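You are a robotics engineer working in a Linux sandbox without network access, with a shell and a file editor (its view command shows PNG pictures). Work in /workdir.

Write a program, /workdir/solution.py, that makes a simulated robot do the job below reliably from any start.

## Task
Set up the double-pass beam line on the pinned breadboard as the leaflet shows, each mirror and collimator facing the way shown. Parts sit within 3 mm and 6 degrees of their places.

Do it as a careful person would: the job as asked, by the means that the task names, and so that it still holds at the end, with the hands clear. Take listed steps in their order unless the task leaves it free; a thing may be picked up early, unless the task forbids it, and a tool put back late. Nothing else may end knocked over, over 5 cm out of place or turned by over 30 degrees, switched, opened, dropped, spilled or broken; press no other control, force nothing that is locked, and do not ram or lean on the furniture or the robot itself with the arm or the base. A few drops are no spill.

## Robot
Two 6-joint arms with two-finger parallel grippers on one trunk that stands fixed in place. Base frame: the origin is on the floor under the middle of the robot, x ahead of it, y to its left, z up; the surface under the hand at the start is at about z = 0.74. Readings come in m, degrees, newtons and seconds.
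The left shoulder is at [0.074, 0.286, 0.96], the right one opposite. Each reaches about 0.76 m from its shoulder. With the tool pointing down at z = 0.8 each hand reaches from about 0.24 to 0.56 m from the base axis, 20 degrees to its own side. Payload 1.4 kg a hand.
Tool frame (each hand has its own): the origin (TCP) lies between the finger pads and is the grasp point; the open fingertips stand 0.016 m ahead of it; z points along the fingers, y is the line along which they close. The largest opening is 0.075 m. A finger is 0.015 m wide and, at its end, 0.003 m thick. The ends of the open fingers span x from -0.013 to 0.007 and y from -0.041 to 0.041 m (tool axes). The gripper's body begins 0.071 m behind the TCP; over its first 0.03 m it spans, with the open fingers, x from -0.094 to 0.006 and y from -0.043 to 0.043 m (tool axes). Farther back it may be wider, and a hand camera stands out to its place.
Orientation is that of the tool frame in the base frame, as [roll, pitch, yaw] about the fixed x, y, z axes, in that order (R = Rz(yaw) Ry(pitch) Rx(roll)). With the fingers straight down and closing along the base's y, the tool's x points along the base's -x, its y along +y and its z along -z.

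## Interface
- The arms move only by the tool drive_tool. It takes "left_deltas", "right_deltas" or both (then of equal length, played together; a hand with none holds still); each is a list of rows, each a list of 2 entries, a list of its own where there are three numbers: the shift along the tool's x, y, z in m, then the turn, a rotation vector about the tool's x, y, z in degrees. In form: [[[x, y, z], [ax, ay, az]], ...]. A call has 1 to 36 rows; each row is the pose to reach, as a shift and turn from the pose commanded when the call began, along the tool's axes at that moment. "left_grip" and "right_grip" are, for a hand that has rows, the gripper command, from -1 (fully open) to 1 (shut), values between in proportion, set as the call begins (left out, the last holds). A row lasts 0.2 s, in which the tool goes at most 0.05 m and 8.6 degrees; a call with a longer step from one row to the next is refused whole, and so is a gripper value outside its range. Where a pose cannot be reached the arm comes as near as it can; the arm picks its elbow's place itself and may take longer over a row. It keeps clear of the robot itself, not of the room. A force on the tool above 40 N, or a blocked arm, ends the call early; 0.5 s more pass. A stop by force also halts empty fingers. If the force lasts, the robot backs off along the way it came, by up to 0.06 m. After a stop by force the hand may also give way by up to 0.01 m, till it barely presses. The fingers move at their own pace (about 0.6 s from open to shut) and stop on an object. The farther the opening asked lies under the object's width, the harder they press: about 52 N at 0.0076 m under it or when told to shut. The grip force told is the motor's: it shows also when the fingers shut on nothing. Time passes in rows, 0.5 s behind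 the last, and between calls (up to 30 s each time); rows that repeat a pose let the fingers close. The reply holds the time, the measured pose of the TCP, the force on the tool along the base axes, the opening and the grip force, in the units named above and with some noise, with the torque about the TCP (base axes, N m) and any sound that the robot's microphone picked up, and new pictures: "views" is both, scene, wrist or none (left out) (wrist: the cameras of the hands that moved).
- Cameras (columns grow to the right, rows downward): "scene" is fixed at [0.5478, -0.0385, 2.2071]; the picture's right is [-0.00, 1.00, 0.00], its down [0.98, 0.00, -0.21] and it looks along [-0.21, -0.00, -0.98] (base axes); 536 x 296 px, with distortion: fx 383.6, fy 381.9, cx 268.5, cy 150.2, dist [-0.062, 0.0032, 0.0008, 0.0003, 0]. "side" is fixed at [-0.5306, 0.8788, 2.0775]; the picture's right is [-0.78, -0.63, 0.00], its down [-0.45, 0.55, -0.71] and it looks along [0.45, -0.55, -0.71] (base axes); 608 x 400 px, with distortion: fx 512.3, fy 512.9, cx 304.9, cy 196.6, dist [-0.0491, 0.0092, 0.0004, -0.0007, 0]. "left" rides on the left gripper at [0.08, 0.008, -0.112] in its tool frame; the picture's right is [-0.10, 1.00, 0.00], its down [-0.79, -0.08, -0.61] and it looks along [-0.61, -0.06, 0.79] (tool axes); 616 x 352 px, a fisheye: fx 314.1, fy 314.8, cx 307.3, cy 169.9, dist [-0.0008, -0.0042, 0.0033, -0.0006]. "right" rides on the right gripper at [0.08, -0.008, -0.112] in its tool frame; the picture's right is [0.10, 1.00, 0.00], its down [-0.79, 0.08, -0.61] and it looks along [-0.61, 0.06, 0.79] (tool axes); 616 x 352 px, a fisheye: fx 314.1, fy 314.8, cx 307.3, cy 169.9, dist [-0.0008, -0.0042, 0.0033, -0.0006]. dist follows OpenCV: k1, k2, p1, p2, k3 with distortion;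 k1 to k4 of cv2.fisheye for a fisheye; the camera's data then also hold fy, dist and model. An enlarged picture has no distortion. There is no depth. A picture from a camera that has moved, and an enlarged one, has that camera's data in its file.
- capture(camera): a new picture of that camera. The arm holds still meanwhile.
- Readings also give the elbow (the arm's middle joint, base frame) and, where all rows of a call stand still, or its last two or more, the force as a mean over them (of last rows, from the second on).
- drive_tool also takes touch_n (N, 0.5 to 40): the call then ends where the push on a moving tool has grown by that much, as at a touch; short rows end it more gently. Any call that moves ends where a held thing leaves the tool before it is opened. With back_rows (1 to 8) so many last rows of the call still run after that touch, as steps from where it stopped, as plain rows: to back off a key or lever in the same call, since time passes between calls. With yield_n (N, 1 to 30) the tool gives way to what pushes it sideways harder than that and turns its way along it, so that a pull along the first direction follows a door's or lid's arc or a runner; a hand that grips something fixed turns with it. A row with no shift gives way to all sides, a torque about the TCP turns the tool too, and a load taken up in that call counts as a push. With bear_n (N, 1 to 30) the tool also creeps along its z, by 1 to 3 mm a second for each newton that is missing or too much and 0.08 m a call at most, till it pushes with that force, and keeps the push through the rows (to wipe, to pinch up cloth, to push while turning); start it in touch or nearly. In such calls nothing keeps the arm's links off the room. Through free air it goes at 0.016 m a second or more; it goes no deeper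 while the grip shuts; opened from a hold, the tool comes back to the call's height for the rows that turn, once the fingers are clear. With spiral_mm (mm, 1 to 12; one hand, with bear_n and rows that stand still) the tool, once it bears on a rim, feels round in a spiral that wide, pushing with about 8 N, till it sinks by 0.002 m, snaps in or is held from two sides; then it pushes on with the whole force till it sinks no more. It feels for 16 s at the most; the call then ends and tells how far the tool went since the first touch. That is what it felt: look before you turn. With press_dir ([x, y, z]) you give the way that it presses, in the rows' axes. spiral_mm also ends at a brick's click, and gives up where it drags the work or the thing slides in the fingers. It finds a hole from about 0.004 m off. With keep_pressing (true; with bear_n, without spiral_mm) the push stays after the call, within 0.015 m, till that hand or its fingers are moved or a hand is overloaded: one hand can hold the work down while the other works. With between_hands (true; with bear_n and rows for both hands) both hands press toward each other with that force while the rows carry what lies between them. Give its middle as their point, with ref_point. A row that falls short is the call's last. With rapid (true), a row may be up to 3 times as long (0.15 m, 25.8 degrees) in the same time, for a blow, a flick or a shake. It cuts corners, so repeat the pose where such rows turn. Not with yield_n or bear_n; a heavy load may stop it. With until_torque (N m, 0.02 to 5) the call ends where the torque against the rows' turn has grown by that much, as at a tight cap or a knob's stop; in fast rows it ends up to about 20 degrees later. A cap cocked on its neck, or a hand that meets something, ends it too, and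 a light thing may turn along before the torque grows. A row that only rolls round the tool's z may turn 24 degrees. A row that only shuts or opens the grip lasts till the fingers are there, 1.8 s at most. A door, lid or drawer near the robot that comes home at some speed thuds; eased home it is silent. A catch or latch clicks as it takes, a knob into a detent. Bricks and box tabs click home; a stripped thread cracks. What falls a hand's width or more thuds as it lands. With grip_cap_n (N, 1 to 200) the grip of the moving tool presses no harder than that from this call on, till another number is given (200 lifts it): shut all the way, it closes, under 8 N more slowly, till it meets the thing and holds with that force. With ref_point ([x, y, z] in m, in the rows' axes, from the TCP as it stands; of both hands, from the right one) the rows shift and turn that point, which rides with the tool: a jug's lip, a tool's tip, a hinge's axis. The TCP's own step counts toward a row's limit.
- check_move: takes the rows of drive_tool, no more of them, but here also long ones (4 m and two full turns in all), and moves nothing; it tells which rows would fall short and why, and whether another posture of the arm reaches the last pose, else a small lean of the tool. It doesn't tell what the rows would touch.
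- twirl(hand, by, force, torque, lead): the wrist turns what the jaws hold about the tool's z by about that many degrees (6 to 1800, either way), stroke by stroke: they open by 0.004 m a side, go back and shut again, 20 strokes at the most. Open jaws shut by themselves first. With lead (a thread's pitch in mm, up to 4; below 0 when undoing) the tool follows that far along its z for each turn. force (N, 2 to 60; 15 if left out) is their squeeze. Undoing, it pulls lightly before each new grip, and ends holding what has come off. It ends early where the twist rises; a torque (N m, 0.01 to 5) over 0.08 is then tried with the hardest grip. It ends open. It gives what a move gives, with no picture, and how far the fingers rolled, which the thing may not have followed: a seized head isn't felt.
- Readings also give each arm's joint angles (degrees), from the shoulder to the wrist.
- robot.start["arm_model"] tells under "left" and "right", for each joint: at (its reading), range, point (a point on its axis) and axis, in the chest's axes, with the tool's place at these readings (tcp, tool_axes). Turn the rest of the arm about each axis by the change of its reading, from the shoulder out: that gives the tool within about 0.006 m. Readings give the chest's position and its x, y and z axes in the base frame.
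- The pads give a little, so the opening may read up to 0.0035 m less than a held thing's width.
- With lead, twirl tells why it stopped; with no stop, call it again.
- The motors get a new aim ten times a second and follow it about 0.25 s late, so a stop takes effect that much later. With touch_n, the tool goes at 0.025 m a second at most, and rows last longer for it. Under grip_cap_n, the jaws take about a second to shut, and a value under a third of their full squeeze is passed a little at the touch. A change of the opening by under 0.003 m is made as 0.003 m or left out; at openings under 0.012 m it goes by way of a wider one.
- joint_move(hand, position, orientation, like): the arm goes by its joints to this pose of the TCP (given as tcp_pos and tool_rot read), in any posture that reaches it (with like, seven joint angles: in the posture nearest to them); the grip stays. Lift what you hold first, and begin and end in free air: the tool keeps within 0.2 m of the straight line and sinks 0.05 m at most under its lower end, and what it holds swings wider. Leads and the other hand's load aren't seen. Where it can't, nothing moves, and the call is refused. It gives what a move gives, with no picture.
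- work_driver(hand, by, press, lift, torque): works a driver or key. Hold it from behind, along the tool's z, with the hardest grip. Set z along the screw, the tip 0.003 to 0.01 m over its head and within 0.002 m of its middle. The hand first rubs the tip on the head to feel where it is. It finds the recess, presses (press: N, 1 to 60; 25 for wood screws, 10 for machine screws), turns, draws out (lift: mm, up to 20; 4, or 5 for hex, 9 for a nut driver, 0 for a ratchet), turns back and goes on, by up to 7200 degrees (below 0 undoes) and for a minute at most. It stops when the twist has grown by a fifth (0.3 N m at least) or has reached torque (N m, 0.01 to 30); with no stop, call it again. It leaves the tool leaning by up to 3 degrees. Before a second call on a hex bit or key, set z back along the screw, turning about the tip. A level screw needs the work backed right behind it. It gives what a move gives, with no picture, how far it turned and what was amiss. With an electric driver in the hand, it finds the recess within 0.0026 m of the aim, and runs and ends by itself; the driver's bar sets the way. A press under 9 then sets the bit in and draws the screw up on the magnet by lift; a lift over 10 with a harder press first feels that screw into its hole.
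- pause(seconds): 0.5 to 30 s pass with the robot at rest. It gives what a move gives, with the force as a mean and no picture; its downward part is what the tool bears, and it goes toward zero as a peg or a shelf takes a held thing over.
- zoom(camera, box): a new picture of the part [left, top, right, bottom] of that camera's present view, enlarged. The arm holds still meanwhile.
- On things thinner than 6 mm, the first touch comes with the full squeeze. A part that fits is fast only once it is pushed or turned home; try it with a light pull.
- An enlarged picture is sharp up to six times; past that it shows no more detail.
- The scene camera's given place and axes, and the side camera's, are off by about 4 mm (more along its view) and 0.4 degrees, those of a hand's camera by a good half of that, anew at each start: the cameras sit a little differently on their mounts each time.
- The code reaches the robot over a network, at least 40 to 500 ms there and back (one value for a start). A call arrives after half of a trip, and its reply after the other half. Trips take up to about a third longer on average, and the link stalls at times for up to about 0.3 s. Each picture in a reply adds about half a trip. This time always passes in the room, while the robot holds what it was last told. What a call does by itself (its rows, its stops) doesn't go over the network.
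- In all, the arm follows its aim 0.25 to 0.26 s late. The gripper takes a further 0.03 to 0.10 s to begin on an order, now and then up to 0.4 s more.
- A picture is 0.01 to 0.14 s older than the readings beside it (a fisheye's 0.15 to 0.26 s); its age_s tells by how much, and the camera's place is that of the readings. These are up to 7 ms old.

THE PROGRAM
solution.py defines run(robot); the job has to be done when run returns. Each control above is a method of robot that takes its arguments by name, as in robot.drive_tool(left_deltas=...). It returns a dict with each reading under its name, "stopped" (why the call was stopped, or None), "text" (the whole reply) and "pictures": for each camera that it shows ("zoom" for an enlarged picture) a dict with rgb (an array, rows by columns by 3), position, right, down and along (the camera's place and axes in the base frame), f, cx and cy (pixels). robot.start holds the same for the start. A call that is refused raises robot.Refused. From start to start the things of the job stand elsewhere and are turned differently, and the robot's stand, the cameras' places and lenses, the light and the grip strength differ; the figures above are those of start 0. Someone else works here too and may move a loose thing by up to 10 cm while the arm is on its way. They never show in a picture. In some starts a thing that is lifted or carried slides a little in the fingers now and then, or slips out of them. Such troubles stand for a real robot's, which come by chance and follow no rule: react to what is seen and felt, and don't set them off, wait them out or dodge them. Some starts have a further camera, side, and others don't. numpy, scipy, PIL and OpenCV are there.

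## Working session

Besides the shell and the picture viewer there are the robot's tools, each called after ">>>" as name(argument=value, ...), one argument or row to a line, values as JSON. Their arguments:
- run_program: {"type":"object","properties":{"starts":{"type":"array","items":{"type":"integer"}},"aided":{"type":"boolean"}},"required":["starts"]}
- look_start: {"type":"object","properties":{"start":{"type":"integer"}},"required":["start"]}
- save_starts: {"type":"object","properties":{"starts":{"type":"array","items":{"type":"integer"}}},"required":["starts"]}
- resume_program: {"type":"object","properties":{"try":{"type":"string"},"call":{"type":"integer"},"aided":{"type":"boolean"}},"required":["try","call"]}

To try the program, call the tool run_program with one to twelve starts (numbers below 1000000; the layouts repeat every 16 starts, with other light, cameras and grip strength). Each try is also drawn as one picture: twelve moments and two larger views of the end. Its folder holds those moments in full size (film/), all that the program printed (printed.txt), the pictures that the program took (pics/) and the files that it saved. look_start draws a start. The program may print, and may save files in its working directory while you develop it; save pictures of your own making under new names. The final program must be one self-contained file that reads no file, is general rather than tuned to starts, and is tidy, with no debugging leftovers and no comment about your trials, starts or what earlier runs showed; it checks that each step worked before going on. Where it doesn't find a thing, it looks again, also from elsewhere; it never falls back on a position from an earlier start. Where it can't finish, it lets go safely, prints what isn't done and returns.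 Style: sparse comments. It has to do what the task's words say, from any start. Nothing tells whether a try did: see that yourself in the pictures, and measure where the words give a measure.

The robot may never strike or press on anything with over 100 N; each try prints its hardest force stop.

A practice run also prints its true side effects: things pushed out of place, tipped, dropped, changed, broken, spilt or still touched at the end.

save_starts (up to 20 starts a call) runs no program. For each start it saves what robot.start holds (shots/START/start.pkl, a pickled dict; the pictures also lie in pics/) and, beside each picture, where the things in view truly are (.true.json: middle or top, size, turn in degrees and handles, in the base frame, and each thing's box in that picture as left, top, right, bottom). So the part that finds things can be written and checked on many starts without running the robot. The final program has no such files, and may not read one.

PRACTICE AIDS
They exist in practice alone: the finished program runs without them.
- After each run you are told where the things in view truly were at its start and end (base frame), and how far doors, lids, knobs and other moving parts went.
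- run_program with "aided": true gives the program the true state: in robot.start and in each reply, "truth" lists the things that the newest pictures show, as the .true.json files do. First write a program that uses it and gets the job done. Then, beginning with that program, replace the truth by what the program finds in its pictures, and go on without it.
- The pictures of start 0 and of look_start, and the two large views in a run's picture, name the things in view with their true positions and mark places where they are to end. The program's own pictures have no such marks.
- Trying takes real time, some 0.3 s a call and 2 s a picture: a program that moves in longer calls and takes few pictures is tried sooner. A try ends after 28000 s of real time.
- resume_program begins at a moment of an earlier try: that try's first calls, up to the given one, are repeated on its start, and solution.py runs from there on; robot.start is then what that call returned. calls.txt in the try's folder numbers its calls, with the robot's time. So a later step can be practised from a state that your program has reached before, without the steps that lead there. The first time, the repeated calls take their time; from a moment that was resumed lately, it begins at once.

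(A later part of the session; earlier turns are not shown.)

View /workdir/start0/pics/000_scene.png

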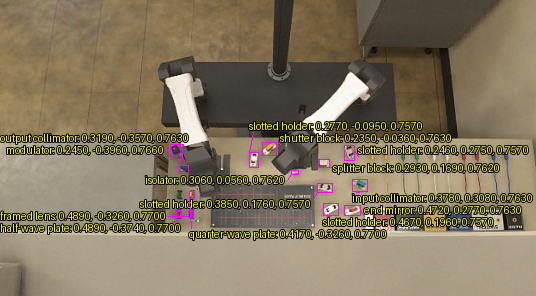

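```bash
cd /workdir; ls runs runs/019_start12; cut -c1-170 runs/019_start12/log.txt | sed -n 1,110p
```

```text
runs:
002_start1
003_start6
004_start6
005_start0
006_start0
007_start0
007_start1
007_start10
008_start7
009_start0
009_start10
010_start0
010_start6
011_start2
011_start9
012_start2
012_start9
013_start17
013_start19
013_start20
013_start21
013_start22
013_start23
013_start24
013_start27
013_start28
013_start29
013_start30
013_start31
014_start0
015_start12
016_start12
017_start12
017_start3
018_start12
018_start3
019_start12
019_start3

runs/019_start12:
calls.pkl
calls.txt
film
film.png
log.txt
moves.pkl
pics
printed.txt
sol.py
solution.py
views.pkl
[30 62s] cal right [-0.03 -0.13 -0.64  3.25 -0.33 -3.06] [-0.05  0.69 -0.93 -0.32 -0.15 -0.16] [0.25 0.3  0.17 0.05 0.05 0.06]
[60 136s] cal left [-0.25 -0.06 -0.12  3.91 -0.14 -0.46] [-0.28  2.65 -3.53 -0.16 -0.06 -0.03] [0.38 0.47 0.29 0.07 0.04 0.06]
[63 147s] leaflet [158. -90. -10.   0.   0.   1.]
[107 201s] survey missing [] [('isolat', -161, 64, 146, 0.71), ('yellow', -40, -264, -89, 0.73), ('modula', -168, -147, 10, 0.69), ('iris', -228, 203, 154, 0.62), ('outpu
[107 211s] 
== CARRY isolator>1 l c0.4 tilt10/10 w28 room73/51
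[111 225s]  sight isolator 0.71 [ 0.04  2.62 -3.23  0.94  1.    0.63] z -13.4
[113 228s]  reach mm [-0.91  0.89 -1.38] give 0.009 lead [[0.6, 1.3, 0.9, 1.2, 1.1, 0.9], [-0.6, -2.3, -1.0, -1.1, -1.1, -0.9]]
[114 229s]  sight isolator 0.69 [-0.31  0.26 -0.19 -0.26 -0.16 -0.3 ] z -13.6
[115 231s]  home_in True 1 nudges [-0.16  0.16  0.2 ]
[116 232s]  reach mm [-1.33  0.35 -0.45] give 0.015 lead [[0.6, 1.3, 0.9, 1.2, 1.1, 0.9], [-0.6, -2.3, -1.0, -1.1, -1.1, -0.9]]
[116 232s]  home_in True 0 nudges [-0.06 -0.21  0.3 ]
[117 234s]  grip 0 -> 27.6
[120 246s]  load 0.72 moved [-0.45 -0.14  0.19  0.6   0.18  0.55]
[122 253s]  reach mm [-1.34 -1.96 -0.17] give 0.025 lead [[0.7, 1.3, 0.9, 1.0, 1.1, 0.9], [-0.6, -2.3, -1.1, -1.0, -0.9, -0.9]]
[123 255s]  load 0.77 moved [ 0.04  0.02 -0.17  0.08  0.23  0.3 ]
[123 255s]  board ('0.93 n246', [0.58, -0.25, -1.03, 0.07, -0.03, -0.07], [0.14, 0.08, 0.21, 0.09, 0.11, 0.07])
[123 255s]  off goal [ 3.01 -0.11 14.59  0.16 -1.11 -0.4 ] corr [-0.52  0.16  0.63]
[127 265s]  home_in True 4 nudges [ 0.19 -0.15  0.06]
[128 266s]  load 0.79 moved [ 0.15  0.16  0.35  0.2  -0.13  0.07]
[128 266s]  board ('0.93 n229', [0.1, -0.2, -0.89, 0.07, -0.02, -0.09], [0.15, 0.09, 0.22, 0.1, 0.12, 0.08])
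[128 266s]  off goal [ 1.34  2.27 14.88  0.95 -0.58 -0.39] corr [-0.16  0.19  0.55]
[130 273s]  load 0.75 moved [-0.97 -0.01 -0.02 -0.19  3.54  0.24]
[130 273s]  board ('0.94 n203', [0.22, -0.23, -0.41, 0.02, -0.01, -0.08], [0.16, 0.11, 0.2, 0.1, 0.11, 0.08])
[130 273s]  off goal [ 0.63 -0.99 -0.88 -3.34  0.03 -0.55] corr [-0.25  0.21  0.26]
[130 273s]  PRESS True
[131 275s]  grip 40 -> 39.6
[134 280s]  board ('0.93 n254', [-0.16, -0.28, -0.46, 0.04, -0.02, -0.05], [0.14, 0.1, 0.26, 0.12, 0.13, 0.08])
[134 280s]  sight isolator 0.74 [ 0.89 -0.49 -2.04 -3.22 -1.27 -0.8 ] z -2.0
[134 280s]  JUDGE isolator 1 1 0.74
[134 285s] 
== CARRY holder>5 r c0.4 tilt10/10 w14 room29/46
[139 300s]  sight holder 0.28 [ 0.28 -1.    1.29 -1.03 -2.22  0.52] z -8.8
[141 305s]  reach mm [-3.16 -0.05 -2.18] give 0.011 lead [[0.6, 1.1, 0.8, 1.2, 1.2, 0.9], [-0.6, -2.3, -1.0, -1.1, -1.2, -0.8]]
[142 306s]  sight holder 0.74 [-1.86  0.04 -1.85 -0.44  0.29 -0.44] z -13.2
[143 308s]  home_in True 1 nudges [ 0.15 -0.07  0.01]
[144 310s]  reach mm [ 0.01 -0.43  0.19] give 0.016 lead [[0.6, 1.2, 0.8, 1.2, 1.1, 0.9], [-0.6, -2.3, -1.0, -1.0, -1.2, -0.8]]
[144 310s]  home_in True 0 nudges [ 0.06 -0.03 -0.14]
[145 311s]  grip 0 -> 13.3
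[148 325s]  load 0.75 moved [-0.69 -0.31  0.14 -0.22  0.36  0.7 ]
[150 332s]  reach mm [1.4  0.78 2.68] give 0.029 lead [[0.6, 1.5, 0.8, 1.2, 1.1, 0.9], [-0.6, -2.3, -1.0, -0.9, -1.2, -0.8]]
[151 333s]  load 0.74 moved [ 0.55  0.05 -1.26  0.35 -0.01 -0.34]
[151 333s]  board ('0.98 n228', [0.6, 1.07, -0.3, 0.01, -0.15, 0.06], [0.06, 0.07, 0.13, 0.08, 0.11, 0.06])
[151 333s]  off goal [-0.49  2.39 17.62  1.12 -0.06  0.3 ] corr [-0.47 -0.8   0.09]
[152 338s]  home_in True 1 nudges [-0.13 -0.13  0.02]
[153 339s]  load 0.75 moved [-0.03 -0.07  0.46 -0.33  0.04  0.06]
[153 339s]  board ('0.98 n222', [0.04, 0.77, -0.52, 0.05, -0.01, 0.03], [0.06, 0.08, 0.13, 0.08, 0.1, 0.06])
[153 339s]  off goal [-0.89  1.84 12.51  0.77  0.28  0.38] corr [-0.09 -0.56  0.42]
[155 346s]  load 0.74 moved [ 0.07 -0.05 -0.1   0.2  -0.01 -0.02]
[155 346s]  board ('0.99 n205', [0.33, 0.62, 0.09, 0.07, -0.07, 0.07], [0.07, 0.08, 0.13, 0.08, 0.1, 0.07])
[155 346s]  off goal [-0.03 -0.    1.52  0.12 -0.24  0.52] corr [-0.29 -0.51 -0.05]
[155 346s]  PRESS True
[156 347s]  grip 26 -> 26.2
[159 353s]  board ('0.97 n339', [0.16, 0.67, -0.04, 0.04, -0.07, -0.02], [0.06, 0.07, 0.13, 0.08, 0.11, 0.05])
[159 353s]  sight holder 0.77 [-0.19 -0.67 -0.3  -0.67  0.18  0.66] z -0.3
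[159 353s]  JUDGE holder 5 5 0.77
[159 356s] 
== CARRY holder>2 l c0.4 tilt15/15 w14 room74/51
[164 371s]  sight holder 0.76 [ 0.22 -1.54 -4.14  0.04  0.03  0.09] z -14.9
[166 375s]  reach mm [-1.44 -0.12 -1.26] give 0.028 lead [[0.7, 1.2, 0.9, 1.0, 1.0, 1.0], [-0.6, -2.3, -1.1, -1.2, -1.0, -0.9]]
[167 376s]  sight holder 0.81 [-0.34  1.31  1.    0.08  0.07  0.02] z -13.9
[168 378s]  home_in True 1 nudges [-0.39  0.01  0.13]
[169 380s]  reach mm [ 1.27 -0.05 -0.22] give 0.029 lead [[0.7, 1.2, 0.9, 1.0, 1.0, 1.0], [-0.6, -2.3, -1.1, -1.0, -1.0, -0.9]]
[170 383s]  home_in True 1 nudges [-0.    0.1   0.06]
[171 384s]  grip 0 -> 13.1
[174 398s]  load 0.72 moved [ 1.22  0.38 -1.64  0.31 -0.82  0.18]
[176 405s]  reach mm [ 2.62 -2.12  8.33] give 0.050 lead [[0.7, 1.7, 0.9, 0.9, 0.9, 1.0], [-0.7, -2.3, -1.0, -0.8, -1.0, -0.9]]
[177 407s]  load 0.73 moved [-1.14 -0.17  0.63 -0.06  2.74  0.46]
[177 407s]  board ('0.90 n236', [0.23, -0.6, 0.0, -0.04, -0.06, -0.08], [0.12, 0.07, 0.19, 0.06, 0.11, 0.05])
[177 407s]  off goal [-3.08 -3.99 20.9   1.16  0.53 -0.41] corr [-0.31  0.49 -0.03]
[184 428s]  home_in True 7 nudges [0.13 0.01 0.  ]
[185 429s]  load 0.75 moved [ 1.21  0.32 -0.61  0.69 -2.8   0.2 ]
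[185 429s]  board ('0.96 n221', [0.72, -0.06, -0.37, -0.01, -0.06, -0.04], [0.11, 0.06, 0.18, 0.06, 0.11, 0.05])
[185 429s]  off goal [-2.31 -2.28 15.91 -0.66  1.12 -0.71] corr [-0.64  0.08  0.3 ]
[187 437s]  load 0.75 moved [ 0.52  0.25 -0.48  0.48  1.8   0.18]
[187 437s]  board ('0.96 n185', [0.38, -0.21, -0.03, -0.03, -0.04, -0.07], [0.12, 0.07, 0.19, 0.06, 0.12, 0.05])
[187 437s]  off goal [-0.27  2.51  1.54  2.2   0.96 -0.93] corr [-0.4   0.23  0.02]
[187 437s]  PRESS False
[190 450s]  reach mm [-2.71  1.29 -3.6 ] give 0.045 lead [[0.7, 1.7, 0.8, 0.9, 0.9, 1.0], [-0.7, -2.4, -1.0, -1.2, -0.9, -0.9]]
[191 451s]  load 0.80 moved [ 0.06 -0.08 -0.2  -0.25 -2.52 -0.09]
[191 451s]  board ('0.96 n201', [-0.13, 0.18, -0.58, 0.09, 0.04, -0.03], [0.12, 0.07, 0.19, 0.06, 0.1, 0.05])
[191 451s]  off goal [-0.33 -1.29 10.78 -2.8  -0.19  0.15] corr [ 0.06 -0.11  0.37]
[192 455s]  home_in True 1 nudges [-0.27  0.08  0.07]
[193 456s]  load 0.77 moved [-1.5  -0.15  2.16 -0.13  1.81 -0.02]
[193 456s]  board ('0.90 n217', [-0.14, -0.44, -0.3, -0.02, 0.02, -0.06], [0.12, 0.07, 0.19, 0.06, 0.1, 0.05])
[193 456s]  off goal [-0.75 -2.48  9.06 -1.05 -0.21  0.22] corr [0.05 0.42 0.31]
[195 463s]  home_in True 2 nudges [-0.35  0.04  0.01]
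[196 464s]  load 0.81 moved [ 0.79  0.07 -1.02 -0.02 -0.97  0.02]
[196 464s]  board ('0.96 n205', [-0.05, 0.03, -0.02, -0.02, 0.04, -0.03], [0.12, 0.06, 0.19, 0.06, 0.1, 0.05])
[196 464s]  off goal [-1.26 -0.62 11.21 -1.71 -0.14  0.09] corr [-0.   -0.    0.06]
[198 471s]  load 0.76 moved [ 0.39  0.05 -0.55  0.16 -0.46  0.07]
[198 471s]  board ('0.96 n197', [0.05, -0.3, 0.14, -0.05, -0.01, -0.07], [0.13, 0.07, 0.19, 0.06, 0.1, 0.05])
[198 471s]  off goal [-0.42  1.13  6.69 -1.74 -0.33 -0.05] corr [-0.11  0.3  -0.06]
[198 471s]  PRESS False
[201 483s]  reach mm [ 0.98 -1.04 -0.06] give 0.038 lead [[0.7, 1.7, 0.8, 0.9, 0.9, 1.0], [-0.7, -2.7, -0.9, -1.1, -1.0, -0.9]]
[202 484s]  load 0.81 moved [-0.13 -0.03  0.15 -0.13  0.19 -0.02]
[202 484s]  board ('0.97 n213', [0.17, -0.01, -0.55, 0.05, -0.02, -0.04], [0.12, 0.06, 0.19, 0.06, 0.11, 0.05])
[202 484s]  off goal [-2.39 -2.86 13.62 -0.72  0.14  0.18] corr [-0.21  0.06  0.42]
[205 494s]  home_in True 3 nudges [ 0.08 -0.08 -0.11]
[206 495s]  load 0.81 moved [ 0.37  0.05 -0.49  0.1  -0.46 -0.03]
[206 495s]  board ('0.97 n204', [0.27, -0.41, -0.03, -0.06, -0.03, -0.02], [0.12, 0.07, 0.2, 0.06, 0.11, 0.05])
[206 495s]  off goal [-0.76 -1.83 14.33 -0.88  0.06  0.24] corr [-0.28  0.37  0.1 ]
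[208 502s]  load 0.78 moved [-1.43 -0.13  2.07 -0.08  1.44  0.12]
[208 502s]  board ('0.96 n186', [0.42, 0.17, -0.26, 0.03, -0.04, -0.0], [0.12, 0.07, 0.19, 0.06, 0.11, 0.05])
[208 502s]  off goal [-0.46 -0.16  0.19  1.55 -0.21 -0.35] corr [-0.39 -0.14  0.16]
[208 502s]  PRESS True
[209 504s]  grip 26 -> 26.0
[212 509s]  board ('0.92 n279', [-0.26, 0.85, -1.06, 0.12, 0.1, 0.05], [0.1, 0.07, 0.19, 0.06, 0.12, 0.05])
[212 509s]  sight holder 0.83 [-0.02 -0.33 -0.74  0.28  0.36  0.31] z -0.7
[212 509s]  JUDGE holder 2 2 0.83
```

```bash
cd /workdir; cut -c1-130 runs/019_start12/log.txt | sed -n 111,400p | grep -v "reach mm\|home_in" | head -150
```

```text
[212 511s] 
== CARRY modulato>4 r c0.5 tilt10/10 w24 room43/45
[218 525s]  sight modulator 0.43 [-0.74 -0.35  1.81 -0.13  0.39  0.22] z -8.3
[218 527s] 
== CARRY modulato>4 r c0.5 tilt10/10 w24 room42/45
[221 532s]  sight modulator 0.72 [-0.03 -0.71  0.02  0.08  0.31  0.07] z -12.9
[224 536s]  sight modulator 0.70 [-0.33  0.39  0.17  0.33 -0.25 -0.11] z -12.7
[228 543s]  grip 0 -> 23.2
[231 553s]  load 0.69 moved [-0.49  0.09 -0.36  0.33 -0.33  0.47]
[234 560s]  load 0.71 moved [-1.68  0.09  0.4   0.02  3.13 -0.49]
[234 560s]  board ('0.97 n182', [-0.4, 0.1, -0.23, -0.03, 0.05, 0.05], [0.08, 0.08, 0.18, 0.1, 0.12, 0.06])
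[234 560s]  off goal [ 0.48 -1.62 16.46  2.3  -0.18  0.27] corr [ 0.3  -0.08  0.18]
[238 571s]  load 0.72 moved [ 0.33 -0.11 -0.44 -0.12  0.2  -0.24]
[238 571s]  board ('0.96 n174', [0.16, -0.16, -0.06, -0.03, -0.01, 0.03], [0.08, 0.08, 0.18, 0.1, 0.12, 0.08])
[238 571s]  off goal [ 4.01 -4.18 15.82 -1.29 -0.8   0.16] corr [-0.13  0.11  0.04]
[242 578s]  load 0.70 moved [-0.33  0.09  0.45  0.05 -0.41  0.01]
[242 579s]  board ('0.91 n190', [-0.47, 0.7, 0.04, -0.04, 0.0, 0.15], [0.08, 0.08, 0.18, 0.1, 0.12, 0.07])
[242 579s]  off goal [ 0.72 -4.12 15.55 -1.65  0.16 -0.02] corr [ 0.43 -0.75 -0.03]
[249 593s]  load 0.70 moved [ 3.51 -0.27 -3.22 -0.02 -4.15  0.37]
[249 593s]  board ('0.91 n199', [-0.52, 0.73, -0.13, 0.01, 0.04, 0.1], [0.08, 0.07, 0.17, 0.09, 0.11, 0.06])
[249 593s]  off goal [ 1.07 -1.33 18.97 -5.4  -0.06 -0.26] corr [ 0.47 -0.72  0.14]
[253 603s]  load 0.73 moved [-2.99  0.22  3.15  0.12  4.6  -0.34]
[253 604s]  board ('0.96 n170', [0.33, -0.04, -0.2, -0.02, -0.05, 0.01], [0.07, 0.08, 0.18, 0.11, 0.13, 0.07])
[253 604s]  off goal [ 2.68 -3.94 10.03  3.36 -0.35  0.39] corr [-0.28  0.    0.15]
[257 613s]  load 0.70 moved [ 0.44 -0.05 -0.69 -0.1  -1.05 -0.07]
[257 613s]  board ('0.97 n184', [-0.38, 0.25, -0.19, -0.04, 0.04, 0.1], [0.08, 0.08, 0.18, 0.1, 0.11, 0.07])
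[257 613s]  off goal [ 2.3  -3.43 16.14 -2.12 -0.37  0.14] corr [ 0.35 -0.31  0.2 ]
[258 614s]  load 0.70 moved [-0.05 -0.    0.09 -0.02  0.03 -0.05]
[258 614s]  board ('0.97 n184', [-0.39, 0.2, -0.19, -0.04, 0.04, 0.09], [0.08, 0.08, 0.18, 0.1, 0.11, 0.07])
[258 614s]  off goal [ 2.35 -3.5  16.08 -2.1  -0.39  0.19] corr [ 0.36 -0.26  0.2 ]
[260 620s]  load 0.69 moved [-0.3   0.03  0.52  0.14  1.06  0.06]
[260 620s]  board ('0.97 n173', [-0.11, 0.09, -0.26, -0.07, -0.0, 0.1], [0.08, 0.06, 0.15, 0.08, 0.1, 0.06])
[260 620s]  off goal [ 1.03 -0.75  8.61 -0.36  0.15  0.11] corr [ 0.1  -0.17  0.19]
[260 620s]  PRESS False
[264 632s]  load 0.71 moved [ 0.1   0.06 -0.11  0.35  0.    0.31]
[264 632s]  board ('0.97 n184', [-0.47, -0.04, -0.1, -0.04, 0.08, 0.03], [0.08, 0.07, 0.15, 0.08, 0.1, 0.06])
[264 632s]  off goal [-0.45  1.66 10.46  0.05  0.19 -0.34] corr [0.37 0.01 0.12]
[273 654s]  load 0.72 moved [-0.15 -0.03  0.22 -0.23  0.02 -0.29]
[273 654s]  board ('0.94 n195', [0.08, -0.66, -0.29, -0.06, 0.05, -0.06], [0.08, 0.07, 0.16, 0.08, 0.11, 0.06])
[273 654s]  off goal [ 1.77 -0.78 12.46 -0.18 -0.6   0.07] corr [-0.08  0.62  0.28]
[276 660s]  load 0.71 moved [-0.4   0.05  0.52 -0.14 -0.37 -0.03]
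[276 660s]  board ('0.98 n174', [-0.18, -0.01, 0.04, -0.02, 0.03, -0.02], [0.08, 0.08, 0.17, 0.09, 0.11, 0.07])
[276 660s]  off goal [ 0.36 -2.72 12.5  -0.8  -0.37  0.04] corr [ 0.16  0.03 -0.02]
[281 672s]  load 0.67 moved [ 0.43 -0.07 -0.62  0.08  0.37 -0.03]
[281 672s]  board ('0.97 n174', [0.21, -0.21, -0.12, -0.01, -0.0, -0.02], [0.08, 0.08, 0.17, 0.09, 0.11, 0.06])
[281 672s]  off goal [ 1.05 -1.29 13.49 -0.23 -0.59  0.12] corr [-0.2  0.2  0.1]
[283 678s]  load 0.77 moved [ 0.18  0.05 -0.36  0.19  0.33  0.32]
[283 678s]  board ('0.97 n162', [0.51, -0.17, 0.05, 0.02, -0.03, -0.02], [0.07, 0.05, 0.12, 0.07, 0.09, 0.05])
[283 678s]  off goal [ 0.17  1.65  1.15  1.03 -0.15 -0.2 ] corr [-0.47  0.17 -0.07]
[283 678s]  PRESS True
[284 679s]  grip 36 -> 36.1
[287 683s]  board ('0.90 n192', [-0.47, 0.86, -0.13, 0.02, -0.0, 0.11], [0.1, 0.12, 0.22, 0.14, 0.14, 0.09])
[287 683s]  sight modulator 0.72 [0.22 0.93 0.28 0.29 0.07 0.05] z 0.3
[287 683s]  JUDGE modulator 4 4 0.72
[287 685s] 
== CARRY end mirr>8 r c0.6 tilt9/10 w28 room50/62
[290 692s]  sight end mirror 0.65 [-1.55 -1.28 -3.8  -0.37  0.72 -0.3 ] z -13.9
[293 696s]  sight end mirror 0.66 [ 0.79  0.57  0.32  0.08 -0.22 -0.07] z -13.6
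[297 703s]  grip 0 -> 26.9
[300 715s]  load 0.70 moved [-0.12 -0.28 -0.92  0.13 -0.11 -0.33]
[303 723s]  load 0.69 moved [ 0.25 -0.02 -0.43  0.16 -0.12  0.05]
[303 723s]  board None
[303 723s]  off goal [-1.05  3.99 15.51  1.44  0.38 -0.05] corr None
[307 736s]  load 0.69 moved [ 0.01 -0.03 -0.07 -0.01  0.03  0.02]
[307 736s]  board None
[307 736s]  off goal [-0.34  1.78 11.87  0.58  0.28  0.03] corr None
[311 748s]  load 0.71 moved [ 0.    0.   -0.03  0.01 -0.02 -0.  ]
[311 748s]  board None
[311 748s]  off goal [-0.41  0.18 12.36  0.26  0.16 -0.07] corr None
[315 759s]  load 0.69 moved [-0.05  0.    0.09 -0.01 -0.01  0.05]
[315 760s]  board None
[315 760s]  off goal [-1.08  3.62 14.66  1.15  0.29 -0.04] corr None
[319 771s]  load 0.70 moved [ 0.01 -0.   -0.08  0.01  0.02 -0.04]
[319 771s]  board None
[319 771s]  off goal [-0.65  1.98 13.37  0.75  0.    0.27] corr None
[323 783s]  load 0.69 moved [-0.03  0.07  0.05  0.04 -0.02  0.03]
[323 783s]  board None
[323 783s]  off goal [-0.36  4.18 15.86  1.39  0.21 -0.17] corr None
[324 787s] !! seat: the end mirror did not go home
[324 787s] !! put: the end mirror did not go home
[328 802s]  load 0.69 moved [-0.02 -0.07 -0.07 -0.16 -0.04 -0.11]
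[331 811s]  grip 40 -> 40.0
[332 815s] 
== CARRY end mirr>8 r c0.6 tilt10/10 w28 room47/26
[336 825s]  sight end mirror 0.65 [ 1.08 -1.61 -5.65 -0.53  0.07 -1.22] z -15.6
[339 829s]  sight end mirror 0.66 [-2.28 -0.8   2.74  0.46 -0.29  0.06] z -12.9
[343 837s]  grip 0 -> 27.1
[347 857s]  load 0.65 moved [-0.37  0.2  -0.69  0.01  0.17 -0.09]
[350 867s]  load 0.66 moved [-0.49  0.06  0.58  0.37  0.47  0.26]
[350 867s]  board ('0.91 n136', [-0.54, 0.88, 0.19, 0.03, 0.01, 0.11], [0.25, 0.09, 0.72, 0.22, 0.2, 0.1])
[350 867s]  off goal [-0.87  3.47 14.59  0.45  0.91 -0.42] corr [ 0.12 -0.69 -0.13]
[351 869s]  load 0.65 moved [-0.15  0.11  0.11  0.09  0.06  0.05]
[351 870s]  board ('0.90 n138', [-0.35, 0.58, 0.18, 0.01, -0.01, 0.09], [0.24, 0.09, 0.7, 0.22, 0.19, 0.09])
[351 870s]  off goal [-0.84  3.46 14.5   0.37  0.97 -0.48] corr [ 0.06 -0.5  -0.14]
[353 878s]  load 0.65 moved [ 0.6  -0.08 -0.89 -0.37  0.05 -0.12]
[353 878s]  board ('0.84 n125', [-0.46, 0.59, 0.25, 0.03, 0.03, 0.03], [0.23, 0.09, 0.64, 0.2, 0.2, 0.09])
[353 878s]  off goal [-1.09 -0.2   0.28 -0.64  0.77 -0.3 ] corr [ 0.28 -0.49 -0.13]
[353 878s]  PRESS True
[354 879s]  grip 40 -> 40.0
[357 884s]  board ('0.83 n156', [-1.34, 0.42, 0.07, -0.03, 0.12, 0.13], [0.29, 0.09, 0.63, 0.2, 0.23, 0.11])
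[357 884s]  sight end mirror 0.69 [-0.57  0.4  -0.25 -0.05 -0.18 -0.  ] z -0.2
[357 884s]  JUDGE end mirror 8 8 0.69
[357 886s] 
== CARRY input co>0 l c0.7 tilt20/20 w30 room33/67
[361 897s]  sight input collimator 0.73 [   2.6     0.31   -2.02    0.5     0.16 -179.76] z -12.5
[361 898s] 
== CARRY splitter>3 l c0.8 tilt20/20 w24 room76/36
[364 904s]  sight splitter 0.65 [ 1.37 -1.05 -2.12 -0.45  0.6  -0.2 ] z -12.5
[367 908s]  sight splitter 0.67 [-0.31 -0.37 -1.59  1.19 -0.15  0.12] z -14.1
[369 911s]  grip 0 -> 23.2
[372 922s]  load 0.62 moved [ 0.36  0.38 -1.3  -0.43  0.51 -0.73]
[375 932s]  load 0.60 moved [-0.09 -0.07 -0.12  0.76  0.51  0.94]
[375 932s]  board ('0.79 n90', [0.65, 0.43, -0.43, 0.01, -0.02, 0.06], [0.19, 0.07, 0.29, 0.13, 0.2, 0.1])
[375 932s]  off goal [-2.71 -1.82 14.53 -0.07  1.01 -1.26] corr [-0.55 -0.41  0.38]
[377 938s]  load 0.59 moved [-0.02 -0.03 -0.11  0.1  -0.02  0.17]
[377 938s]  board ('0.95 n66', [0.65, 0.24, -0.21, -0.02, -0.04, 0.04], [0.3, 0.08, 0.48, 0.17, 0.23, 0.12])
[377 938s]  off goal [-2.06 -2.42 14.61 -0.16  0.93 -1.38] corr [-0.57 -0.25  0.19]
[381 950s]  load 0.60 moved [ 0.01  0.03 -0.07 -0.02 -0.06 -0.05]
[381 950s]  board None
[381 950s]  off goal [-2.04 -0.51  9.87 -0.13  0.36 -0.17] corr None
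[385 964s]  load 0.64 moved [-0.08  0.34  0.06 -0.35  0.11 -0.9 ]
[385 965s]  board None
[385 965s]  off goal [-3.49 -5.46 19.4  -1.61  1.33  1.16] corr None
[389 978s]  load 0.60 moved [ 0.04 -0.37 -0.02  0.24 -0.05  0.83]
[389 978s]  board None
[389 978s]  off goal [-0.94  0.24 11.77 -0.41 -0.07 -0.9 ] corr None
[393 991s]  load 0.60 moved [ 0.    0.14 -0.04  0.31  0.03  0.05]
[393 992s]  board ('0.95 n63', [-0.41, -0.09, -0.39, 0.01, 0.06, -0.0], [0.3, 0.07, 0.47, 0.16, 0.22, 0.12])
[393 992s]  off goal [-1.97 -2.76 13.81 -1.01  0.53 -0.33] corr [0.35 0.08 0.38]
[399 1008s]  load 0.58 moved [-0.01  0.08  0.03  0.12  0.03 -0.01]
[399 1008s]  board None
[399 1008s]  off goal [-1.19 -1.69 15.09 -0.38  0.81 -0.22] corr None
[403 1021s]  load 0.59 moved [ 0.03 -0.02 -0.01 -0.11 -0.06 -0.06]
[403 1021s]  board ('0.79 n74', [0.44, 0.42, -0.17, 0.02, -0.01, 0.03], [0.2, 0.07, 0.3, 0.15, 0.19, 0.12])
[403 1021s]  off goal [-1.46 -0.18 11.15 -0.52 -0.09  0.04] corr [-0.38 -0.4   0.13]
[406 1030s]  load 0.61 moved [-0.03 -0.04 -0.04 -0.01  0.    0.09]
[406 1030s]  board None
[406 1030s]  off goal [-0.46 -1.89 11.82 -0.98 -0.51  0.15] corr None
[407 1034s] !! seat: the splitter did not go home
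[407 1034s] !! put: the splitter did not go home
[410 1045s]  load 0.68 moved [ 2.82  0.3  -4.17 -0.47 -4.62 -0.78]
[413 1053s]  grip 36 -> 36.1
[414 1057s] 
== CARRY splitter>3 r c0.8 tilt15/15 w24 room78/40
[420 1073s]  sight splitter 0.30 [ 1.17 -1.36  2.05 -2.77 -1.54 -1.2 ] z -8.0
[423 1079s]  sight splitter 0.62 [ 0.1   1.6  -2.43 -1.    0.   -0.4 ] z -12.9
[426 1084s]  grip 0 -> 23.2
[429 1096s]  load 0.68 moved [ 1.41 -0.95  2.85 -0.26  4.5   0.2 ]
[432 1104s]  load 0.55 moved [-0.34  0.3   2.17  0.45 -3.02 -0.42]
[432 1104s]  board None
```

```bash
cd /workdir; cat dev/dump.py dev/mont.py dev/viz.py; cat dev/t6.py; ls dev
```

```text
"""replays a run and stores every close sighting: (call, what, name, picture, camera, tool, opening, T, others)"""
from drive import *
def dump(run):
    r=Replay(run);D=[];j=Job(r)
    def keep(what,view,part,T):
        a=j.active;D.append(dict(n=r.n,what=what,name=part.name,pic=dict(rgb=view.rgb,f=view.f,cx=view.middle[0],cy=view.middle[1]),view=view,tool0=view.camera@inv(a.eye),cam0=view.camera.copy(),opening=a.opening,T=T,others=[(p.name,p.T,p.station) for p in j.bench.parts if p is not part]))
    f=Job.sight
    def sight(j,view,part,slack):
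        o=f(j,view,part,slack);keep('seated' if slack<3 else 'loose',view,part,o.T);return o
    Job.sight=sight
    g=Job.sight_load
    def sl(j,arm,view): g(j,arm,view);keep('held',view,arm.load.part,arm.load.part.T)
    Job.sight_load=sl
    try: j.work()
    except Exception as e: print(r.n,repr(e)[:200])
    for d in D:
        v=d.pop('view');M=v.camera@inv(d.pop('cam0'));d.update(camera=v.camera,tool=M@d.pop('tool0'),T=M@d['T'],board=not np.allclose(M,np.eye(4)) or d['what']=='seated')
    pickle.dump(D,open(f'/workdir/runs/{run}/views.pkl','wb'));print(len(D))
def views(run):
    D=pickle.load(open(f'/workdir/runs/{run}/views.pkl','rb'))
    for d in D: d['view']=View(d['pic'],d['camera'],[(b,d['tool']@t,2) for b,t in hand_bodies(d['opening'])]);d['covers']=[(KINDS[n].body,T,1.5) for n,T,_ in d['others']]
    return D
def crop(d,T=None,sc=3,w=200,draw=True):
    v=d['view'];T=d['T'] if T is None else T;b=KINDS[d['name']].body;im=base(v,sc,0.75)
    if draw: drawfit(im,v,b,T,d['covers'],9)
    c=(v.pixels(apply(T,b.corners)).min(0)+v.pixels(apply(T,b.corners)).max(0))/2*sc;h=int(w*sc/2)
    return cv2.getRectSubPix(im,(2*h,2*h),tuple(c.round()+.5))
if __name__=='__main__': dump(sys.argv[1])
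import sys,cv2,numpy as np,glob
def mont(ims,cols,size=None,out='/workdir/v.png'):
    h=max(i.shape[0] for i in ims);w=max(i.shape[1] for i in ims)
    ims=[cv2.copyMakeBorder(i,0,h-i.shape[0],0,w-i.shape[1],cv2.BORDER_CONSTANT) for i in ims]
    if size: ims=[cv2.resize(i,(size,int(size*h/w)),interpolation=cv2.INTER_AREA if size<w else cv2.INTER_CUBIC) for i in ims]
    while len(ims)%cols: ims.append(ims[0]*0)
    cv2.imwrite(out,np.vstack([np.hstack(ims[i:i+cols]) for i in range(0,len(ims),cols)]))
if __name__=='__main__':
    cols=int(sys.argv[1]);size=int(sys.argv[2]);mont([cv2.imread(f) for f in sys.argv[3:]],cols,size)
import cv2,numpy as np,sol
from sol import *
from mont import mont
def base(v,sc=1.5,gamma=0.8): return cv2.resize((255*(v.rgb[:,:,::-1]/255.)**gamma).astype(np.uint8),None,fx=sc,fy=sc,interpolation=cv2.INTER_CUBIC)
def dots(im,v,U,cols,r=7):
    sc=im.shape[1]/v.size[0]
    for (x,y),c in zip(U,cols):
        if abs(x)<3000 and abs(y)<3000: cv2.circle(im,(int((x+.5)*sc*8-4),int((y+.5)*sc*8-4)),r,c,-1,cv2.LINE_AA,3)
    return im
def drawfit(im,v,body,T,covers=(),r=7):
    E=v.edges_of(body,T,covers)
    if len(E[0])==0: return im
    o,w,J=v.edge_offsets(T,E,2);s=np.sqrt(w)*np.exp(-.5*(o/.9)**2)
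    return dots(im,v,v.pixels(apply(T,E[0])),[(0,255,0) if k>.5 else (255,0,255) for k in s],r)
def label(im,t,y=18): cv2.putText(im,t,(5,y),0,.6,(0,0,0),4);cv2.putText(im,t,(5,y),0,.6,(0,255,255),1);return im
def loadviews(run):
    import pickle
    return [View(p,c,[(b,T@t,2.5) for b,t in hand_bodies(o)]) for p,c,T,o in pickle.load(open(f'/workdir/runs/{run}/views.pkl','rb'))]
from fake import *
import sys
LEAF={**pickle.load(open('/workdir/dev/leaf0.pkl','rb')),**pickle.load(open('/workdir/dev/leaf1.pkl','rb')),0:shift(185,-20,TABLE),10:shift(185,-20,TABLE)}
def world(s):
    class R: start=pickle.load(open(f'../shots/{s}/start.pkl','rb'))
    b=truth.board(truth.layout(s));arms=[Arm(R,n,shift(*-b)) for n in('right','left')];w=Bench(arms)
    for p in trueparts(s): w.add(p,0)
    w.leaflet=(leaflet_stand(215),LEAF[s]);return w,b
def desc(c):
    T=c.goal@c.grasp;S=turned(c.part.T,c.skew)@c.grasp
    return f"{c.part.name[:8]}>{c.station} {c.arm.name[0]} c{c.cost:.1f} tilt{np.degrees(np.arccos(-S[2,2])):.0f}/{np.degrees(np.arccos(-T[2,2])):.0f} w{c.width:.0f} room{c.arm.solve(S)[1]:.0f}/{c.arm.solve(T)[1]:.0f}"+(f' skew{c.skew}' if c.skew else '')
if __name__=='__main__':
  for s in map(int,sys.argv[1:]):
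    w,b=world(s);t=time.time();n=0;out=[]
    while c:=w.next_carry():
        n+=1
        if c.cost>4 or c.station is None: out.append(desc(c))
        c.part.T=c.goal;c.part.station=c.station;c.part.carries+=1
    print(s,b[:2].round(),n,'carries',round(time.time()-t),'s','; '.join(out),'LEFT',[(p.name,(p.T[:2,3]+b[:2]).round().tolist(),round(heading(p.T))) for p in w.parts if p.station is None],flush=True)
__pycache__
an1.py
an2.py
an3.py
an4.py
an5.py
an6.py
an7.py
an8.py
an9.py
bT.pkl
bboard.py
bundle.py
c15.pkl
cal_007_start0.pkl
cal_007_start10.pkl
cal_009_start0.pkl
cal_009_start10.pkl
core0.py
drive.py
dump.py
e1.py
e2.py
e3.py
ed.py
fake.py
fing.py
hx.py
kin.py
kin0.py
leaf0.pkl
leaf1.pkl
mod0.py
mont.py
moves.py
o1.txt
o2.txt
plot.py
rec.py
refine.py
sol.py
sub.py
t1.py
t10.py
t10s.py
t11.py
t12.py
t13.py
t14.py
t15.py
t16.py
t17.py
t18.py
t19.py
t2.py
t20.py
t3.py
t4.py
t5.py
t6.py
t7.py
t8.py
t9.py
truth.py
viz.py
```

```bash
cd /workdir; grep -n -B9 -A3 "out of reach" runs/019_start*/log.txt | cut -c1-210 | head -40; cat dev/t19.py
```

```text
runs/019_start12/log.txt-396-[516 1335s]  sight holder 0.66 [ 0.7   0.31 -0.35  0.44 -0.5   1.13] z -0.3
runs/019_start12/log.txt-397-[516 1335s]  JUDGE holder 6 6 0.66
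runs/019_start12/log.txt-398-[516 1336s] 
runs/019_start12/log.txt-399-== CARRY iris>7 r c2.9 tilt10/10 w30 room29/62
runs/019_start12/log.txt-400-[519 1340s]  sight iris 0.44 [-1.83  2.45 -4.89  0.06  3.76 -0.78] z -15.0
runs/019_start12/log.txt-401-[521 1344s]  reach mm [1.13 5.32 2.53] give 0.039 lead [[0.6, 1.5, 0.9, 0.7, 1.1, 0.8], [-0.5, -2.1, -1.0, -0.9, -1.2, -0.8]]
runs/019_start12/log.txt-402-[522 1345s]  sight iris 0.61 [-1.82 -2.67 -2.69 -0.42 -0.23  1.22] z -14.5
runs/019_start12/log.txt-403-[523 1347s]  home_in True 1 nudges [0.34 0.12 0.09]
runs/019_start12/log.txt-404-[524 1349s]  reach mm [-0.04  2.81  2.74] give 0.039 lead [[0.6, 1.8, 0.9, 0.7, 1.2, 0.8], [-0.5, -2.1, -1.0, -0.7, -1.2, -0.8]]
runs/019_start12/log.txt:405:[525 1350s] !! pick: the right arm was stopped: out of reach
runs/019_start12/log.txt-406-[527 1354s] 
runs/019_start12/log.txt-407-== CARRY iris>7 r c3.1 tilt5/5 w30 room39/50
runs/019_start12/log.txt-408-[530 1358s]  sight iris 0.54 [-2.56 -0.57 -3.21 -0.55  2.41 -0.27] z -17.7
from moves import *
import re
f=open(f'../runs/{sys.argv[1]}/calls.pkl','rb');pickle.load(f);n=0
M={m['n']:m for m in moves(sys.argv[1])}
while 1:
    try: name,kw,r=pickle.load(f)
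    except EOFError: break
    if isinstance(r,tuple): print('refused',r);continue
    n+=1
    if 'out of reach' in r['text']:
        m=M[n];t=r['text'][r['text'].index('out of reach'):].split('\n')[0];print(n,t);row=int(re.search(r'row (\d+)',t)[1]);s=m['side']
        q=m['rows'][row];T=forward(s,q);P=apply(T,hand_points(40));d=TRUNK.distance(P);k=d.argmin();L=links(s,q);e=LIMBS[0].distance(apply(inv(L[1]),P))
        print(len(m['rows']),q,T[:3,3],'trunk',d[k].round(),P[k],hand_points(40)[k],'upper',e.min().round(),'from',m['rows'][0],'to',m['rows'][-1])
```

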